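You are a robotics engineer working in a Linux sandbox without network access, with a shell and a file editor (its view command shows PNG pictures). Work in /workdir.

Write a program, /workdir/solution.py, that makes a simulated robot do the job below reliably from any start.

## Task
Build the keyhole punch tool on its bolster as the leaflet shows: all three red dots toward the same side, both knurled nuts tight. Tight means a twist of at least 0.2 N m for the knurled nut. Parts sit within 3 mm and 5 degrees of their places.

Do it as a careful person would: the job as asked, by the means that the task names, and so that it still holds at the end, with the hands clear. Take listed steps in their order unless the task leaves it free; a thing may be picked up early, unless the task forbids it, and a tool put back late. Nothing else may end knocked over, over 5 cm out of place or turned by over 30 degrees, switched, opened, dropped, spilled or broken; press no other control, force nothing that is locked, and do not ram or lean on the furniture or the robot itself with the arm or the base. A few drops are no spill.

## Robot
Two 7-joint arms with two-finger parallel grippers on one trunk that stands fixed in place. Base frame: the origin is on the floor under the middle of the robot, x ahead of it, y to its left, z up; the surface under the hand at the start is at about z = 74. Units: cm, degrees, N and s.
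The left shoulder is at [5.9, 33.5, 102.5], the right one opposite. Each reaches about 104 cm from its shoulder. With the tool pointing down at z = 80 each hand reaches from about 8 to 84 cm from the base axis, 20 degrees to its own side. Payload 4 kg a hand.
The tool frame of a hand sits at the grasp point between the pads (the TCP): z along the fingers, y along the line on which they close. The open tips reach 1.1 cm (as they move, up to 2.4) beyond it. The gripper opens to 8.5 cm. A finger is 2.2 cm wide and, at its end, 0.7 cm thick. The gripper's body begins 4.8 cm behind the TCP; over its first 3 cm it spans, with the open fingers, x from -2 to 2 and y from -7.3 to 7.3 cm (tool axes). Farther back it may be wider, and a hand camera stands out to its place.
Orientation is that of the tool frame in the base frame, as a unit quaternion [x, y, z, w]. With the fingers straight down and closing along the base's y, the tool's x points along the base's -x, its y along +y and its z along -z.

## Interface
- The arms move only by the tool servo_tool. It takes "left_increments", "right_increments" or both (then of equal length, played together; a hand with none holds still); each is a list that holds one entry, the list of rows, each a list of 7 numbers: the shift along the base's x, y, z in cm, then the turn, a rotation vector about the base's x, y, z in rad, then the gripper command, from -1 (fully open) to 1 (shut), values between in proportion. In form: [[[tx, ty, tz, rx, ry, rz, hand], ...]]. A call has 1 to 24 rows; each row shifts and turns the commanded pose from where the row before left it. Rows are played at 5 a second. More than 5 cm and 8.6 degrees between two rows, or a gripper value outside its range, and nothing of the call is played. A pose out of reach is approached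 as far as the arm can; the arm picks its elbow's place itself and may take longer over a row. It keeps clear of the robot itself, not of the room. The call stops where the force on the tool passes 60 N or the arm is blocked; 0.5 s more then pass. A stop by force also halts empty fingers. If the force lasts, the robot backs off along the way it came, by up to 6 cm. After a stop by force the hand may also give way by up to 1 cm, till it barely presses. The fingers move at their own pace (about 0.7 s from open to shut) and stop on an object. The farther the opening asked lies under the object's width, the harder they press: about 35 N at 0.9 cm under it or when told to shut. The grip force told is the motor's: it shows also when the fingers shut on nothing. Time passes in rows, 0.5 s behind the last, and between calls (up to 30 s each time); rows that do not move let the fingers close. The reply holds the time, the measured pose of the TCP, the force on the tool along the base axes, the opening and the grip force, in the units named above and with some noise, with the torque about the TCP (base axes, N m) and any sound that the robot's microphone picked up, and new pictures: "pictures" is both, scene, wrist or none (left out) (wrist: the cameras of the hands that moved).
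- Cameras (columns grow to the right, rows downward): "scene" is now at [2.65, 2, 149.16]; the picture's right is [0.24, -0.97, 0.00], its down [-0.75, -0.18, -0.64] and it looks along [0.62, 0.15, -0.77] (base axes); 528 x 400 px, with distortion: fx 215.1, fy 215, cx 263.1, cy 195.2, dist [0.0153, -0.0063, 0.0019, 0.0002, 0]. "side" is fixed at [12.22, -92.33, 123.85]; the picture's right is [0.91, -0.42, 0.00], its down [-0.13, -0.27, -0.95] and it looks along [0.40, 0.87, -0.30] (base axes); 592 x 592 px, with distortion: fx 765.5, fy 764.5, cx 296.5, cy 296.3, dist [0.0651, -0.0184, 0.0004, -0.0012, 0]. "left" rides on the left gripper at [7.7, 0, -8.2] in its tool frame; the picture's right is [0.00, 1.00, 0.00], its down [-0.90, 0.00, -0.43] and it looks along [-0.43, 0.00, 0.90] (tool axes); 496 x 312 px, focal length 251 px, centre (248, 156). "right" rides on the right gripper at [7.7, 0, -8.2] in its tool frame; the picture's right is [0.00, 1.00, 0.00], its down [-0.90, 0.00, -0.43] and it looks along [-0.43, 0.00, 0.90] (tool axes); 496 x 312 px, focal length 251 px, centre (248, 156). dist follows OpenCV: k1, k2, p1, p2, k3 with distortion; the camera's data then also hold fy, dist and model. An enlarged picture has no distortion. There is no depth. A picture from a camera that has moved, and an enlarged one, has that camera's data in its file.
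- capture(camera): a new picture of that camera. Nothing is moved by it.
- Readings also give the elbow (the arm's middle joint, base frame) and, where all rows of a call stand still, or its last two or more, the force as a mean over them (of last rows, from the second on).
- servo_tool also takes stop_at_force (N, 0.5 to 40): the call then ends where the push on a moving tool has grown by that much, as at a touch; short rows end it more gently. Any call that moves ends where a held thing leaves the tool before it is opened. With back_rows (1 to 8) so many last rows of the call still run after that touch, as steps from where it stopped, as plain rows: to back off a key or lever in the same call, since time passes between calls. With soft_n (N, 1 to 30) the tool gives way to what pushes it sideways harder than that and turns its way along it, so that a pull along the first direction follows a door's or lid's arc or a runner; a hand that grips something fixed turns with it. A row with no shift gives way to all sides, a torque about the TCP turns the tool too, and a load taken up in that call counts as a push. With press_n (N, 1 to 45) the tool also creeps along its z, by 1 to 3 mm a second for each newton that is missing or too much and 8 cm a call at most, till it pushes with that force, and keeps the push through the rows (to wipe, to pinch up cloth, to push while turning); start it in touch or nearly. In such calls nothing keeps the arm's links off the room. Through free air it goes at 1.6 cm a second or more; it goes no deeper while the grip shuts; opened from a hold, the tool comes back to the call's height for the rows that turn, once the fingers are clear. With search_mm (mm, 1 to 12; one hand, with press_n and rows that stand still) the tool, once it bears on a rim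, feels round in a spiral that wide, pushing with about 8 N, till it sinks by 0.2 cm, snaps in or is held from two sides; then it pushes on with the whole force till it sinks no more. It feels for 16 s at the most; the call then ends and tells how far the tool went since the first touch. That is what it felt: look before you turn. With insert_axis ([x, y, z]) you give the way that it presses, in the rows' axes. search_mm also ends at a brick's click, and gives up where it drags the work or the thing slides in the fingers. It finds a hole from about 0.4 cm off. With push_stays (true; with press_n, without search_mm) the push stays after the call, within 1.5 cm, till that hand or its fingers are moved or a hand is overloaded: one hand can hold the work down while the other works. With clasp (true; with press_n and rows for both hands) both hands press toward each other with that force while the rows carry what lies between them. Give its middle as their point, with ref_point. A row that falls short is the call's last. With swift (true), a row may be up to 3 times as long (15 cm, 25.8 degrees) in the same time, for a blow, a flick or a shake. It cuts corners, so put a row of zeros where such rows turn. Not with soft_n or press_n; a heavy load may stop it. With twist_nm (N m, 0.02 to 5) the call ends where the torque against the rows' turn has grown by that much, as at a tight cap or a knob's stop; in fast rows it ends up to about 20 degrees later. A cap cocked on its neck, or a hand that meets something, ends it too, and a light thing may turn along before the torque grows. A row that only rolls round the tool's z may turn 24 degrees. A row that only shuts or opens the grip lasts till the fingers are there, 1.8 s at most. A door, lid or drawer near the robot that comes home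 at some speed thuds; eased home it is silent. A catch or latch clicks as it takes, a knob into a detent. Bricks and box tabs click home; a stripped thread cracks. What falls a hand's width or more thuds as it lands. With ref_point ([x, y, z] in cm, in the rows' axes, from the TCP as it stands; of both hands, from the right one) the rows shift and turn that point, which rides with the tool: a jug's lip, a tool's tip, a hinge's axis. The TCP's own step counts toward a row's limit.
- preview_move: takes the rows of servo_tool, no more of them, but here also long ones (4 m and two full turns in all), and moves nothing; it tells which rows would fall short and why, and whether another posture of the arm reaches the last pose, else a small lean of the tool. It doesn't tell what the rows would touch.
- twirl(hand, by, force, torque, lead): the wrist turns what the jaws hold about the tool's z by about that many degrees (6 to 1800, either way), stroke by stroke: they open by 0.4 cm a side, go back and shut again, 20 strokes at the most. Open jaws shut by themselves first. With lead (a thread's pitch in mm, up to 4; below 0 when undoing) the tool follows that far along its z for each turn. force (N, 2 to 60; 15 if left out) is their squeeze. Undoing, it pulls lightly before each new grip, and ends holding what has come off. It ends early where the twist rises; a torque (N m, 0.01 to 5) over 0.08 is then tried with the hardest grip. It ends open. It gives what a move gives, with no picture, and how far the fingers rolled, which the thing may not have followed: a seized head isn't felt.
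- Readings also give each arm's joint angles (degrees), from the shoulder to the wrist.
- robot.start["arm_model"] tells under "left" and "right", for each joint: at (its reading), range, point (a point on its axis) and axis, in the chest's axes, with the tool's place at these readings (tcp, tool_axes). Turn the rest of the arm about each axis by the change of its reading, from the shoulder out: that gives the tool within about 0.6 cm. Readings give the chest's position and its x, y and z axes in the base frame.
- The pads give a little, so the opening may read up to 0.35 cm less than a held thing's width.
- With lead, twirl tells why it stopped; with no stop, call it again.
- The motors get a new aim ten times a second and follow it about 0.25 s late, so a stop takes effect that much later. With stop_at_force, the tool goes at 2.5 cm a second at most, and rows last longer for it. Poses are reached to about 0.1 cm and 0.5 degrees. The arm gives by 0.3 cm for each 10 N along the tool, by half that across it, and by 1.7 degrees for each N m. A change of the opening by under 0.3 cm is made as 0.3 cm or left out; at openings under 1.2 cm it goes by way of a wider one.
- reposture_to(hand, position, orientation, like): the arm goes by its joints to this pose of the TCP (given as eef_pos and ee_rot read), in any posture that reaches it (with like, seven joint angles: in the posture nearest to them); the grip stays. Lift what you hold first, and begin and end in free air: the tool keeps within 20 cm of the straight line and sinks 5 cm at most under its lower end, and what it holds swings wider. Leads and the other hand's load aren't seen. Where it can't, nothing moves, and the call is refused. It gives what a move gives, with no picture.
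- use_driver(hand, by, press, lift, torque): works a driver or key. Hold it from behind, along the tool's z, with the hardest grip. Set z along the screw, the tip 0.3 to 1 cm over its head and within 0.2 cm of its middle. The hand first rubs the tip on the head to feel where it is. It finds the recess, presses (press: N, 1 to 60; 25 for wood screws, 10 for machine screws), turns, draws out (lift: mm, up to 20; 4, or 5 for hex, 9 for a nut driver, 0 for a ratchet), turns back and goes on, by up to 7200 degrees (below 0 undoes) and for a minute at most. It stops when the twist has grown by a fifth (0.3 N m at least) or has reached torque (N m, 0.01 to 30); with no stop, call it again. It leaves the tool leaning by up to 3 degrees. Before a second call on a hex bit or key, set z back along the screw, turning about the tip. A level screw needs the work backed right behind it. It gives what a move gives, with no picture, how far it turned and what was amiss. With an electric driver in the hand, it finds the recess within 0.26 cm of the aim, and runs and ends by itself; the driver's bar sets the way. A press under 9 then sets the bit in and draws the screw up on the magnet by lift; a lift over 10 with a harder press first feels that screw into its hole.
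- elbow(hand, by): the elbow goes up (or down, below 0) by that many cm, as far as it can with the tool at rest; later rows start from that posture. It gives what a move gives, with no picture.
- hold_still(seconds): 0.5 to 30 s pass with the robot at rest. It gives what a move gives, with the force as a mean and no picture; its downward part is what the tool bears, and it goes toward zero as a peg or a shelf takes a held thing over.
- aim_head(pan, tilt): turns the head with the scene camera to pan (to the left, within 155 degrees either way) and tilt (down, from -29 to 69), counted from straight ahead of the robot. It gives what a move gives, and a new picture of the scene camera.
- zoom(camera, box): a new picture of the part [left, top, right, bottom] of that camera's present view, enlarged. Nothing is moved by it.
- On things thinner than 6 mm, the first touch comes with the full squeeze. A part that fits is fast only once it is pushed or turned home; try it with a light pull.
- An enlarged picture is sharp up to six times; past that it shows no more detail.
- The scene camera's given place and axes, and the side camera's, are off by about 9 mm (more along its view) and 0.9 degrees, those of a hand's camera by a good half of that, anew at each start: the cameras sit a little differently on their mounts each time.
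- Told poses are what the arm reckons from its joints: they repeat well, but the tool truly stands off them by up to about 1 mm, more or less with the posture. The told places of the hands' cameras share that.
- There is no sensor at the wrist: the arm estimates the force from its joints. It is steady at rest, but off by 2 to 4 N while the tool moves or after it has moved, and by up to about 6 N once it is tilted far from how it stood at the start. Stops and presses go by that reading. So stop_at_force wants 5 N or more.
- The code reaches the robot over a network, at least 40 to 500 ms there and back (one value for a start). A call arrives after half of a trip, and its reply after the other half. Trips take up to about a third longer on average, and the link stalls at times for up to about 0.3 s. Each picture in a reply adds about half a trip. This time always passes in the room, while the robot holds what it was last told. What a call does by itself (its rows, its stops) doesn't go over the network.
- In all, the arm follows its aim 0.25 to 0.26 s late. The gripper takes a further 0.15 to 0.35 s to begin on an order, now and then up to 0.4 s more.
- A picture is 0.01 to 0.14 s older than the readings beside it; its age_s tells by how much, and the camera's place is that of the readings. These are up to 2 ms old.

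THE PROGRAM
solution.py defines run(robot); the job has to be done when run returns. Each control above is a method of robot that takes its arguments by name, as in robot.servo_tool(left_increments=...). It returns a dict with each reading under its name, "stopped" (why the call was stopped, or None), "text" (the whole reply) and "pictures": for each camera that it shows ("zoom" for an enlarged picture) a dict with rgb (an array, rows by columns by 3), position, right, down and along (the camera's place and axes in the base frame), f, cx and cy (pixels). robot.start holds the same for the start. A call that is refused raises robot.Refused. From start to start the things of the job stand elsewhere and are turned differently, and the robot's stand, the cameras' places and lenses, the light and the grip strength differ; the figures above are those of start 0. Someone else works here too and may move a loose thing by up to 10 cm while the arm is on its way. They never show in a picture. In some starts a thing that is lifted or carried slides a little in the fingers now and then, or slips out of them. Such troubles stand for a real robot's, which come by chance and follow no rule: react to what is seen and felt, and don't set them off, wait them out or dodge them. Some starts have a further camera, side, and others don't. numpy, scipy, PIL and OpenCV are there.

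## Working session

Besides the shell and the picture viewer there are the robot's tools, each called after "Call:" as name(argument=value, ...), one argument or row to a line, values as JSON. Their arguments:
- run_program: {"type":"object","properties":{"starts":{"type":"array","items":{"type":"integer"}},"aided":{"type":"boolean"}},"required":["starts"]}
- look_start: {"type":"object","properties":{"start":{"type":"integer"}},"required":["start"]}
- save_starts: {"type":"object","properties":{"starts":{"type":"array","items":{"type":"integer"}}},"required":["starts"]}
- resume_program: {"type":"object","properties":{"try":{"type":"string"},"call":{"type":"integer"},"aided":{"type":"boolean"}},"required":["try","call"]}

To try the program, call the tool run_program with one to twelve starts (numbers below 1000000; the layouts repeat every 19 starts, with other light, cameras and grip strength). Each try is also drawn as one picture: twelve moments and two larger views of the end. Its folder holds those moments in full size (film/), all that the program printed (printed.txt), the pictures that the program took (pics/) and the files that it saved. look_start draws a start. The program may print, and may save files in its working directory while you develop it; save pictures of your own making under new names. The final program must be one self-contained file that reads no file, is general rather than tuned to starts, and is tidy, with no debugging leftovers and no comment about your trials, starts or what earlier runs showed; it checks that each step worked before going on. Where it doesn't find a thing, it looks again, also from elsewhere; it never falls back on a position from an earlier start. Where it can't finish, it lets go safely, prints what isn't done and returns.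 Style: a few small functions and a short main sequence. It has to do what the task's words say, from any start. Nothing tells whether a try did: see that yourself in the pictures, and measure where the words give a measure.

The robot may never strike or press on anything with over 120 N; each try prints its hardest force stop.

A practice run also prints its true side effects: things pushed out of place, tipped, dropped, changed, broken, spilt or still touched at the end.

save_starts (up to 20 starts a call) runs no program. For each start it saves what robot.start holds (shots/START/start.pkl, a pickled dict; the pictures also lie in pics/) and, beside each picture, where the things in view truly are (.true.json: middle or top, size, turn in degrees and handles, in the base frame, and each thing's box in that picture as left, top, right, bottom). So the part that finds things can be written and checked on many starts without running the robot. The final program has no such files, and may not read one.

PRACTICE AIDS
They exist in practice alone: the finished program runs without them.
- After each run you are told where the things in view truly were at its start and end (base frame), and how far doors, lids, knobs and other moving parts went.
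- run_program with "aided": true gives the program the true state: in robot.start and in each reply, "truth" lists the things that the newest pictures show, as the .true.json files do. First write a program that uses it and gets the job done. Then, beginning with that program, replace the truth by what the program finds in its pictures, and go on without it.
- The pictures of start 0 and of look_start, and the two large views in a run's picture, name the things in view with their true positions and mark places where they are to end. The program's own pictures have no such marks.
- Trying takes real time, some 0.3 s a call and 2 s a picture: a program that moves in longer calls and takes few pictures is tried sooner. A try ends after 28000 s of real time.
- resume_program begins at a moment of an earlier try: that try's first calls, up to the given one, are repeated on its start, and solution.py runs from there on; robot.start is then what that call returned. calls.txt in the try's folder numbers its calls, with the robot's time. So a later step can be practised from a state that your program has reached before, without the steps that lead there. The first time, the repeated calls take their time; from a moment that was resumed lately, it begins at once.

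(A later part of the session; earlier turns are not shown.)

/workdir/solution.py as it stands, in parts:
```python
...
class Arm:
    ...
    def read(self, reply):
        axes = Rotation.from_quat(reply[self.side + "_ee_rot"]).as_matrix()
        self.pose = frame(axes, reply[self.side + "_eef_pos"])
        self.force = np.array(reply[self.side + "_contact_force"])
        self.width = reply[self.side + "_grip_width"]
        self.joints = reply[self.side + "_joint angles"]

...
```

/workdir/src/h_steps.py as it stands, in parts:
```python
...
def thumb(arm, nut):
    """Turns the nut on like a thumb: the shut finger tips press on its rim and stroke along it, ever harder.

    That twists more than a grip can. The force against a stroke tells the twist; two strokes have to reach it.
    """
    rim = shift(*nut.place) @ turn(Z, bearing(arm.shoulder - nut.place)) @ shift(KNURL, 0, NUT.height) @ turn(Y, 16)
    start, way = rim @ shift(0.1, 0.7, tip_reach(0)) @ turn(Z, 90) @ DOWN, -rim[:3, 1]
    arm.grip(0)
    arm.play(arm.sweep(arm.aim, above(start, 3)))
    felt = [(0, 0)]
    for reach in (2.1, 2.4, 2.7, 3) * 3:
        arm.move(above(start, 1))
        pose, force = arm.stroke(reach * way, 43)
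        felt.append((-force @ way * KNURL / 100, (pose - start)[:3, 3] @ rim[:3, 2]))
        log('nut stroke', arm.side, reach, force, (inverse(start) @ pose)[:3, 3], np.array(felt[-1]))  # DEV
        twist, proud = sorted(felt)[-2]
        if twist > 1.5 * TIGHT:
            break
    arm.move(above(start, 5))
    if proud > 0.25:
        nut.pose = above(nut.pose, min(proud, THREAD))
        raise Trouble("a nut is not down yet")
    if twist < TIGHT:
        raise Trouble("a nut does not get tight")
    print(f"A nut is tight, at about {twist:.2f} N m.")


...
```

```bash
cd /workdir; grep -h -i "passed\|over 60\|60 N" runs/046_start7[23]/log.txt | sed 's/  */ /g' | cut -c1-330; grep -h "^nut stroke" runs/046_start70/log.txt | head -12 | sed 's/  */ /g; s/nut stroke//'; for s in 68 69 70 71 72 73 74 75 76 83; do sed -n '/^nut stroke/,$p' runs/046_start$s/log.txt | grep -c "^base"; done | tr '\n' ' '
```

```text
 #353 t1168 servo r19 {'press_n': 43, 'insert_axis': [0, 0, -1]} p[56.54, -1.25, 87.81] F[-4.6, 3.0, 2.9] T[-0.5, -0.27, -0.19] w0.0 stops so far: 1, the hardest at 60 N | stopped in row 19 (right hand): the force on the tool passed its limit at 60 N (the readings are from after the stop)
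 #354 t1170 servo r8 p[56.56, -1.27, 92.78] F[-2.3, 2.9, -0.8] T[-0.37, -0.22, -0.21] w0.0 stops so far: 1, the hardest at 60 N
 #355 t1172 servo r6 p[56.77, -2.39, 88.74] F[-1.9, 3.0, 0.5] T[-0.4, -0.36, -0.1] w0.0 stops so far: 1, the hardest at 60 N
 #356 t1176 servo r17 {'press_n': 43, 'insert_axis': [0, 0, -1]} p[56.79, -1.75, 87.77] F[-1.1, -19.3, 42.5] T[-0.4, -0.01, -0.2] w0.0 stops so far: 1, the hardest at 60 N
 #357 t1178 servo r8 p[55.64, -0.59, 89.93] F[-1.1, 4.0, -0.3] T[-0.56, -0.22, -0.29] w0.0 stops so far: 1, the hardest at 60 N
 #358 t1180 servo r5 p[56.8, -2.38, 88.71] F[-3.0, 2.4, -0.6] T[-0.25, -0.21, -0.16] w0.0 stops so far: 1, the hardest at 60 N
 #359 t1184 servo r17 {'press_n': 43, 'insert_axis': [0, 0, -1]} p[56.84, -1.84, 87.78] F[0.2, -22.8, 41.9] T[-0.33, -0.12, -0.06] w0.0 stops so far: 1, the hardest at 60 N
 #360 t1186 servo r8 p[55.6, -0.38, 89.85] F[-1.3, 2.7, -0.3] T[-0.36, -0.13, -0.19] w0.0 stops so far: 1, the hardest at 60 N
 #361 t1188 servo r6 p[56.72, -2.32, 88.74] F[-3.0, 5.1, -0.2] T[-0.67, -0.15, -0.17] w0.0 stops so far: 1, the hardest at 60 N
 #362 t1192 servo r18 {'press_n': 43, 'insert_axis': [0, 0, -1]} p[56.75, -1.7, 87.8] F[1.2, -25.2, 43.1] T[-0.42, -0.25, 0.01] w0.0 stops so far: 1, the hardest at 60 N
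 #363 t1194 servo r8 p[55.37, -0.02, 89.87] F[-1.8, 3.7, -1.5] T[-0.46, -0.29, -0.2] w0.0 stops so far: 1, the hardest at 60 N
 #364 t1196 servo r6 p[56.74, -2.39, 88.68] F[-3.6, 3.1, 0.6] T[-0.44, -0.28, -0.24] w0.0 stops so far: 1, the hardest at 60 N
 #365 t1201 servo r19 {'press_n': 43, 'insert_axis': [0, 0, -1]} p[56.69, -1.66, 87.78] F[1.9, -27.0, 43.2] T[-0.66, -0.35, -0.27] w0.0 stops so far: 1, the hardest at 60 N
 #366 t1203 servo r8 p[55.13, 0.2, 89.82] F[-1.1, 2.0, -0.9] T[-0.27, -0.31, -0.27] w0.0 stops so far: 1, the hardest at 60 N
 #367 t1205 servo r6 p[56.79, -2.39, 88.7] F[-2.4, 4.1, 0.8] T[-0.61, -0.16, -0.03] w0.0 stops so far: 1, the hardest at 60 N
 #368 t1209 servo r17 {'press_n': 43, 'insert_axis': [0, 0, -1]} p[56.82, -1.87, 87.77] F[-1.6, -19.9, 42.2] T[-0.55, -0.26, -0.16] w0.0 stops so far: 1, the hardest at 60 N
 #369 t1211 servo r8 p[55.7, -0.6, 89.96] F[-0.7, 4.8, -0.8] T[-0.59, -0.07, -0.24] w0.0 stops so far: 1, the hardest at 60 N
 #370 t1212 servo r5 p[56.75, -2.37, 88.71] F[-2.4, 3.2, -0.6] T[-0.33, -0.28, -0.13] w0.0 stops so far: 1, the hardest at 60 N
 #371 t1216 servo r17 {'press_n': 43, 'insert_axis': [0, 0, -1]} p[56.76, -1.67, 87.78] F[-0.4, -21.1, 41.0] T[-0.47, -0.39, -0.17] w0.0 stops so far: 1, the hardest at 60 N
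 #372 t1219 servo r8 p[55.52, -0.29, 89.96] F[-3.4, 2.6, -1.0] T[-0.19, -0.51, -0.24] w0.0 stops so far: 1, the hardest at 60 N
 #373 t1220 servo r6 p[56.74, -2.42, 88.73] F[-2.2, 3.3, 0.0] T[-0.51, -0.09, -0.16] w0.0 stops so far: 1, the hardest at 60 N
 #374 t1225 servo r18 {'press_n': 43, 'insert_axis': [0, 0, -1]} p[56.75, -1.69, 87.77] F[-0.4, -24.2, 42.6] T[-0.45, -0.41, -0.1] w0.0 stops so far: 1, the hardest at 60 N
 #375 t1227 servo r8 p[55.35, -0.05, 89.92] F[-1.1, 2.2, -0.8] T[-0.36, -0.18, -0.26] w0.0 stops so far: 1, the hardest at 60 N
 #376 t1229 servo r6 p[56.8, -2.39, 88.72] F[-3.3, 1.9, 1.4] T[-0.4, -0.27, -0.14] w0.0 stops so far: 1, the hardest at 60 N
 #377 t1233 servo r19 {'press_n': 43, 'insert_axis': [0, 0, -1]} p[56.72, -1.67, 87.81] F[1.2, -26.5, 41.7] T[-0.64, -0.64, -0.13] w0.0 stops so far: 1, the hardest at 60 N
 #378 t1235 servo r8 p[55.18, 0.12, 89.99] F[-1.6, 3.5, -0.8] T[-0.59, -0.17, -0.4] w0.0 stops so far: 1, the hardest at 60 N
 #379 t1237 servo r6 p[56.82, -2.29, 92.72] F[-3.7, 2.0, -0.3] T[-0.2, -0.44, -0.08] w0.0 stops so far: 1, the hardest at 60 N
 #380 t1243 servo r24 p[43.62, -36.42, 110.83] F[-0.5, 3.1, 0.2] T[-0.24, -0.03, 0.0] w0.0 stops so far: 1, the hardest at 60 N
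 #381 t1244 servo r5 p[43.53, -36.73, 110.99] F[-1.5, 3.9, 0.7] T[-0.49, -0.24, -0.04] w0.0 stops so far: 1, the hardest at 60 N
 #382 t1248 servo l17 p[58.11, 9.64, 92.22] F[-0.1, 0.0, -0.1] T[0.01, 0.08, 0.03] w3.64 stops so far: 1, the hardest at 60 N
 #384 t1253 servo l18 {'stop_at_force': 8} p[57.98, 9.93, 86.84] F[-1.6, -0.4, 0.7] T[0.3, -0.16, -0.04] w3.64 stops so far: 1, the hardest at 60 N
 #385 t1266 twirl l0 {'by': 540.0, 'lead': 1.0, 'force': 60, 'torque': 0.4} p[58.0, 9.96, 86.87] F[-0.9, 1.0, 2.8] T[-0.04, -0.16, 0.02] w3.64 stops so far: 1, the hardest at 60 N | fingers rolled: 2.0 | strokes: 2 | stopped: the twist at the wrist rose to the torque asked for
 #386 t1268 servo l6 p[58.02, 9.99, 89.91] F[-2.8, -0.5, -1.6] T[0.15, -0.26, -0.19] w3.64 stops so far: 1, the hardest at 60 N
 #387 t1270 servo l6 p[58.0, 9.96, 89.86] F[-1.2, 1.6, 0.2] T[-0.03, -0.17, -0.11] w3.64 stops so far: 1, the hardest at 60 N
 #388 t1271 servo l3 p[57.98, 9.94, 89.87] F[-1.6, 2.0, 0.4] T[-0.06, -0.13, -0.03] w3.64 stops so far: 1, the hardest at 60 N
 #389 t1273 servo l3 p[58.0, 9.94, 89.94] F[-1.5, 1.9, 0.0] T[-0.06, -0.1, -0.05] w0.0 stops so far: 1, the hardest at 60 N
 #390 t1277 servo l17 p[56.09, 9.85, 90.79] F[-0.7, 1.2, 1.2] T[-0.13, -0.11, 0.0] w0.0 stops so far: 1, the hardest at 60 N
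 #391 t1278 servo l5 p[56.03, 9.85, 88.79] F[-0.7, 2.0, 0.1] T[-0.17, 0.0, 0.1] w0.0 stops so far: 1, the hardest at 60 N
 #392 t1282 servo l16 {'press_n': 43, 'insert_axis': [0, 0, -1]} p[56.38, 9.98, 87.8] F[-22.5, -13.7, 42.8] T[-0.03, -0.18, 0.05] w0.0 stops so far: 1, the hardest at 60 N
 #393 t1284 servo l8 p[57.0, 11.82, 90.11] F[-1.7, -0.6, 0.0] T[0.29, -0.04, 0.15] w0.0 stops so far: 1, the hardest at 60 N
 #394 t1286 servo l6 p[55.94, 9.83, 88.69] F[-2.7, 0.3, 0.1] T[0.11, -0.11, 0.22] w0.0 stops so far: 1, the hardest at 60 N
 #395 t1290 servo l17 {'press_n': 43, 'insert_axis': [0, 0, -1]} p[56.14, 9.92, 87.72] F[-26.8, -18.3, 42.5] T[0.06, -0.35, 0.18] w0.0 stops so far: 1, the hardest at 60 N
 #396 t1292 servo l8 p[56.95, 12.0, 89.96] F[-2.3, 1.5, 0.3] T[-0.33, -0.2, -0.05] w0.0 stops so far: 1, the hardest at 60 N
 #397 t1294 servo l6 p[56.09, 9.88, 88.75] F[-3.0, 2.4, 0.4] T[-0.31, -0.26, 0.12] w0.0 stops so far: 1, the hardest at 60 N
 #398 t1298 servo l18 {'press_n': 43, 'insert_axis': [0, 0, -1]} p[56.53, 10.13, 87.84] F[-23.6, -19.0, 43.6] T[-0.35, -0.23, -0.03] w0.0 stops so far: 1, the hardest at 60 N
 #399 t1301 servo l8 p[57.12, 12.29, 89.93] F[-1.9, 0.5, 0.0] T[-0.12, -0.26, -0.07] w0.0 stops so far: 1, the hardest at 60 N
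 #400 t1302 servo l6 p[56.06, 9.86, 92.78] F[-0.3, -0.5, 1.4] T[0.09, 0.1, 0.03] w0.0 stops so far: 1, the hardest at 60 N
 #401 t1307 servo l20 p[43.94, 36.87, 110.96] F[-2.4, -0.1, 0.6] T[0.18, -0.24, -0.21] w0.0 stops so far: 1, the hardest at 60 N
 #402 t1313 servo r23 p[58.04, 4.55, 91.91] F[-1.0, 3.9, 0.8] T[-0.46, -0.2, -0.07] w5.4 stops so far: 1, the hardest at 60 N
 #405 t1319 servo r24 {'stop_at_force': 8} p[58.26, 4.73, 84.11] F[-1.9, 3.7, 0.6] T[-0.55, -0.35, -0.01] w5.4 stops so far: 1, the hardest at 60 N
 #406 t1322 servo r3 p[58.22, 4.73, 84.14] F[-2.9, 3.0, 1.9] T[-0.42, -0.22, 0.04] w4.4 stops so far: 1, the hardest at 60 N
 #407 t1323 servo r5 p[58.15, 4.66, 84.14] F[1.0, 6.2, 0.9] T[-0.43, -0.07, -0.06] w4.4 stops so far: 1, the hardest at 60 N
 #408 t1325 servo r5 p[58.1, 4.58, 84.15] F[2.1, 7.2, 1.1] T[-0.54, 0.05, -0.15] w4.4 stops so far: 1, the hardest at 60 N
 #409 t1326 servo r5 p[58.08, 4.55, 84.15] F[2.3, 7.4, 1.2] T[-0.55, 0.05, -0.11] w4.4 stops so far: 1, the hardest at 60 N
 #410 t1328 servo r3 p[58.1, 4.55, 84.15] F[-0.6, 3.1, 0.6] T[-0.42, -0.11, -0.05] w5.2 stops so far: 1, the hardest at 60 N
 #411 t1331 servo r11 p[58.07, 4.36, 93.1] F[-2.9, 4.9, -1.3] T[-0.7, -0.43, 0.01] w5.2 stops so far: 1, the hardest at 60 N
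 #412 t1334 servo r9 p[58.12, 4.51, 92.07] F[-2.2, 3.8, 0.7] T[-0.53, -0.32, 0.07] w5.48 stops so far: 1, the hardest at 60 N
 #415 t1340 servo r23 p[43.54, -36.7, 110.92] F[0.3, 4.8, -1.8] T[-0.69, 0.08, 0.14] w5.48 stops so far: 1, the hardest at 60 N
 #398 t1456 servo l18 {'press_n': 43, 'insert_axis': [0, 0, -1]} p[56.68, 5.27, 87.86] F[-2.5, 1.2, 3.8] T[0.16, -0.23, 0.11] w0.0 stops so far: 1, the hardest at 60 N | stopped in row 18 (left hand): the force on the tool passed its limit at 60 N (the readings are from after the stop)
 #399 t1459 servo l8 p[56.66, 5.17, 92.74] F[-2.1, -0.1, 0.3] T[0.07, -0.39, 0.07] w0.0 stops so far: 1, the hardest at 60 N
 #400 t1461 servo l6 p[55.98, 4.72, 88.75] F[-1.1, -0.4, 0.1] T[0.07, -0.18, 0.05] w0.0 stops so far: 1, the hardest at 60 N
 #401 t1466 servo l19 {'press_n': 43, 'insert_axis': [0, 0, -1]} p[57.17, 5.86, 87.82] F[-16.4, -10.0, 38.2] T[-0.36, -0.06, 0.1] w0.0 stops so far: 1, the hardest at 60 N
 #402 t1468 servo l8 p[57.42, 7.33, 90.17] F[-1.5, -1.1, -0.3] T[0.19, -0.24, -0.01] w0.0 stops so far: 1, the hardest at 60 N
 #403 t1470 servo l6 p[55.93, 4.67, 88.65] F[-0.8, -0.7, 0.0] T[0.15, -0.14, 0.06] w0.0 stops so far: 1, the hardest at 60 N
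 #404 t1474 servo l17 {'press_n': 43, 'insert_axis': [0, 0, -1]} p[56.1, 4.73, 87.78] F[-26.2, -11.6, 42.5] T[-0.1, -0.31, 0.06] w0.0 stops so far: 1, the hardest at 60 N
 #405 t1476 servo l8 p[57.03, 6.46, 89.92] F[-2.1, 0.0, 0.8] T[0.0, -0.31, 0.02] w0.0 stops so far: 1, the hardest at 60 N
 #406 t1478 servo l5 p[55.93, 4.67, 88.78] F[-0.5, -0.6, -0.8] T[-0.02, -0.14, 0.13] w0.0 stops so far: 1, the hardest at 60 N
 #407 t1482 servo l17 {'press_n': 43, 'insert_axis': [0, 0, -1]} p[56.09, 4.8, 87.77] F[-27.1, -14.6, 42.6] T[-0.18, -0.37, 0.05] w0.0 stops so far: 1, the hardest at 60 N
 #408 t1485 servo l8 p[57.09, 6.78, 89.97] F[-2.2, -0.6, -0.4] T[0.1, -0.29, 0.1] w0.0 stops so far: 1, the hardest at 60 N
 #409 t1486 servo l6 p[55.95, 4.68, 88.77] F[-2.1, -0.4, 0.3] T[0.04, -0.43, 0.01] w0.0 stops so far: 1, the hardest at 60 N
 #410 t1491 servo l18 {'press_n': 43, 'insert_axis': [0, 0, -1]} p[56.82, 5.41, 87.86] F[-2.6, 0.2, 3.6] T[0.27, -0.37, 0.08] w0.0 stops so far: 2, the hardest at 60 N | stopped in row 18 (left hand): the force on the tool passed its limit at 60 N (the readings are from after the stop)
 #411 t1493 servo l8 p[56.75, 5.31, 92.74] F[-1.7, 0.2, 0.0] T[-0.11, -0.28, -0.02] w0.0 stops so far: 2, the hardest at 60 N
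 #412 t1495 servo l6 p[55.95, 4.75, 88.77] F[-1.4, -0.1, 0.0] T[-0.08, -0.16, 0.1] w0.0 stops so far: 2, the hardest at 60 N
 #413 t1500 servo l19 {'press_n': 43, 'insert_axis': [0, 0, -1]} p[56.76, 5.39, 87.86] F[-1.8, 1.2, 3.4] T[-0.01, -0.25, 0.1] w0.0 stops so far: 3, the hardest at 60 N | stopped in row 19 (left hand): the force on the tool passed its limit at 60 N (the readings are from after the stop)
 #414 t1502 servo l8 p[56.74, 5.34, 92.78] F[-1.9, -1.6, 0.5] T[0.23, -0.31, 0.11] w0.0 stops so far: 3, the hardest at 60 N
 #415 t1504 servo l6 p[55.95, 4.64, 88.69] F[-1.0, -0.2, 0.4] T[-0.04, -0.15, 0.09] w0.0 stops so far: 3, the hardest at 60 N
 #416 t1508 servo l17 {'press_n': 43, 'insert_axis': [0, 0, -1]} p[56.05, 4.77, 87.75] F[-30.1, -9.4, 44.3] T[-0.05, -0.46, 0.14] w0.0 stops so far: 3, the hardest at 60 N
 #417 t1510 servo l8 p[57.0, 6.47, 89.87] F[-2.1, -0.5, 0.2] T[0.11, -0.3, -0.04] w0.0 stops so far: 3, the hardest at 60 N
 #418 t1512 servo l5 p[55.92, 4.69, 88.74] F[-1.1, -0.7, -0.3] T[0.1, -0.11, 0.03] w0.0 stops so far: 3, the hardest at 60 N
 #419 t1516 servo l17 {'press_n': 43, 'insert_axis': [0, 0, -1]} p[56.12, 4.79, 87.74] F[-28.5, -13.2, 43.0] T[-0.26, -0.35, -0.02] w0.0 stops so far: 3, the hardest at 60 N
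 #420 t1519 servo l8 p[57.14, 6.78, 89.9] F[-1.2, -0.5, 0.6] T[0.07, -0.2, 0.07] w0.0 stops so far: 3, the hardest at 60 N
 #421 t1521 servo l6 p[55.98, 4.74, 92.76] F[-2.2, -0.5, -0.2] T[0.02, -0.36, 0.11] w0.0 stops so far: 3, the hardest at 60 N
 #422 t1527 servo l24 p[57.88, 9.38, 91.81] F[-1.3, -0.4, -1.0] T[-0.06, -0.19, 0.05] w5.36 stops so far: 3, the hardest at 60 N
 #423 t1529 servo l6 p[58.02, 9.53, 91.83] F[-1.8, -0.9, 0.2] T[0.02, -0.34, -0.07] w5.36 stops so far: 3, the hardest at 60 N
 #426 t1536 servo l24 {'stop_at_force': 8} p[58.35, 9.72, 84.09] F[-1.8, -0.1, 0.0] T[-0.03, -0.32, 0.09] w5.36 stops so far: 3, the hardest at 60 N
 #427 t1538 servo l3 p[58.32, 9.72, 84.11] F[-3.1, 0.0, 0.1] T[0.0, -0.39, -0.04] w4.39 stops so far: 3, the hardest at 60 N
 #428 t1539 servo l5 p[58.3, 9.72, 84.11] F[1.1, 0.8, -0.2] T[0.09, -0.43, -0.03] w4.39 stops so far: 3, the hardest at 60 N
 #429 t1541 servo l5 p[58.09, 9.66, 84.09] F[2.4, 1.7, 0.0] T[0.04, -0.44, 0.06] w4.39 stops so far: 3, the hardest at 60 N
 #430 t1543 servo l5 p[58.08, 9.66, 84.09] F[2.5, 1.5, -0.1] T[0.08, -0.42, 0.08] w4.39 stops so far: 3, the hardest at 60 N
 #431 t1545 servo l3 p[58.08, 9.66, 84.09] F[-1.9, -0.2, -0.1] T[0.01, -0.32, 0.05] w5.18 stops so far: 3, the hardest at 60 N
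 #432 t1548 servo l11 p[57.79, 9.44, 93.03] F[-1.8, -0.1, 0.0] T[-0.04, -0.18, -0.06] w5.18 stops so far: 3, the hardest at 60 N
 #433 t1551 servo l9 p[58.02, 9.53, 91.98] F[-1.8, -0.2, 0.8] T[-0.06, -0.27, 0.01] w5.47 stops so far: 3, the hardest at 60 N
 #436 t1557 servo l22 p[43.87, 36.81, 110.99] F[-1.5, -0.4, -0.3] T[-0.02, -0.23, -0.11] w5.47 stops so far: 3, the hardest at 60 N
 right 2.1 [ -1.1 -20.6 42.5] [0.43 0.44 0.1 ] [ 0.21 -0.1 ]
 right 2.4 [ -2.2 -21.4 40.1] [0.88 0.27 0.09] [ 0.21 -0.09]
 right 2.7 [ -2. -17.7 40.2] [1.36 0.48 0.12] [ 0.17 -0.12]
 right 3 [ 0.5 -23.4 43.4] [1.09 0.47 0.1 ] [ 0.25 -0.1 ]
 right 2.1 [ -9. -26.7 42. ] [ 0.14 -0.13 0.06] [ 0.23 -0.06]
 right 2.4 [ -1.3 -18. 38. ] [0.99 0.47 0.1 ] [ 0.18 -0.1 ]
 right 2.7 [ -0.2 -18.7 39.8] [1.22 0.46 0.11] [ 0.2 -0.11]
 right 3 [ -1.8 -20.6 43.7] [1.38 0.49 0.12] [ 0.21 -0.12]
 right 2.1 [ -7. -26.9 42.7] [ 0.13 -0.06 0.09] [ 0.24 -0.09]
 right 2.4 [ -0.8 -18.3 41.1] [1.09 0.48 0.09] [ 0.19 -0.09]
 right 2.7 [ -2.1 -18.7 39.9] [1.35 0.39 0.13] [ 0.18 -0.13]
 right 3 [ -0.7 -20.5 42.2] [1.41 0.47 0.16] [ 0.21 -0.16]
5 5 5 5 5 5 5 5 5 5 
```

```bash
cd /workdir && cat final.sh && ./final.sh && wc solution.py && awk 'length>120' solution.py | head; grep -nE "log\(|snap\(|DEV|open\(|truth" solution.py | head -20; python -c "import ast;ast.parse(open('solution.py').read())"; ls src
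```

```text
#!/bin/bash
cd /workdir; cat src/*.py | grep -v '# DEV$' > solution.py; python3 -c "import ast;ast.parse(open('solution.py').read())"; wc -l solution.py
1695 solution.py
 1695 10254 79276 solution.py
a_geom.py
b_parts.py
c_vision.py
d_arm.py
e_plan.py
f_survey.py
g_search.py
h_steps.py
```

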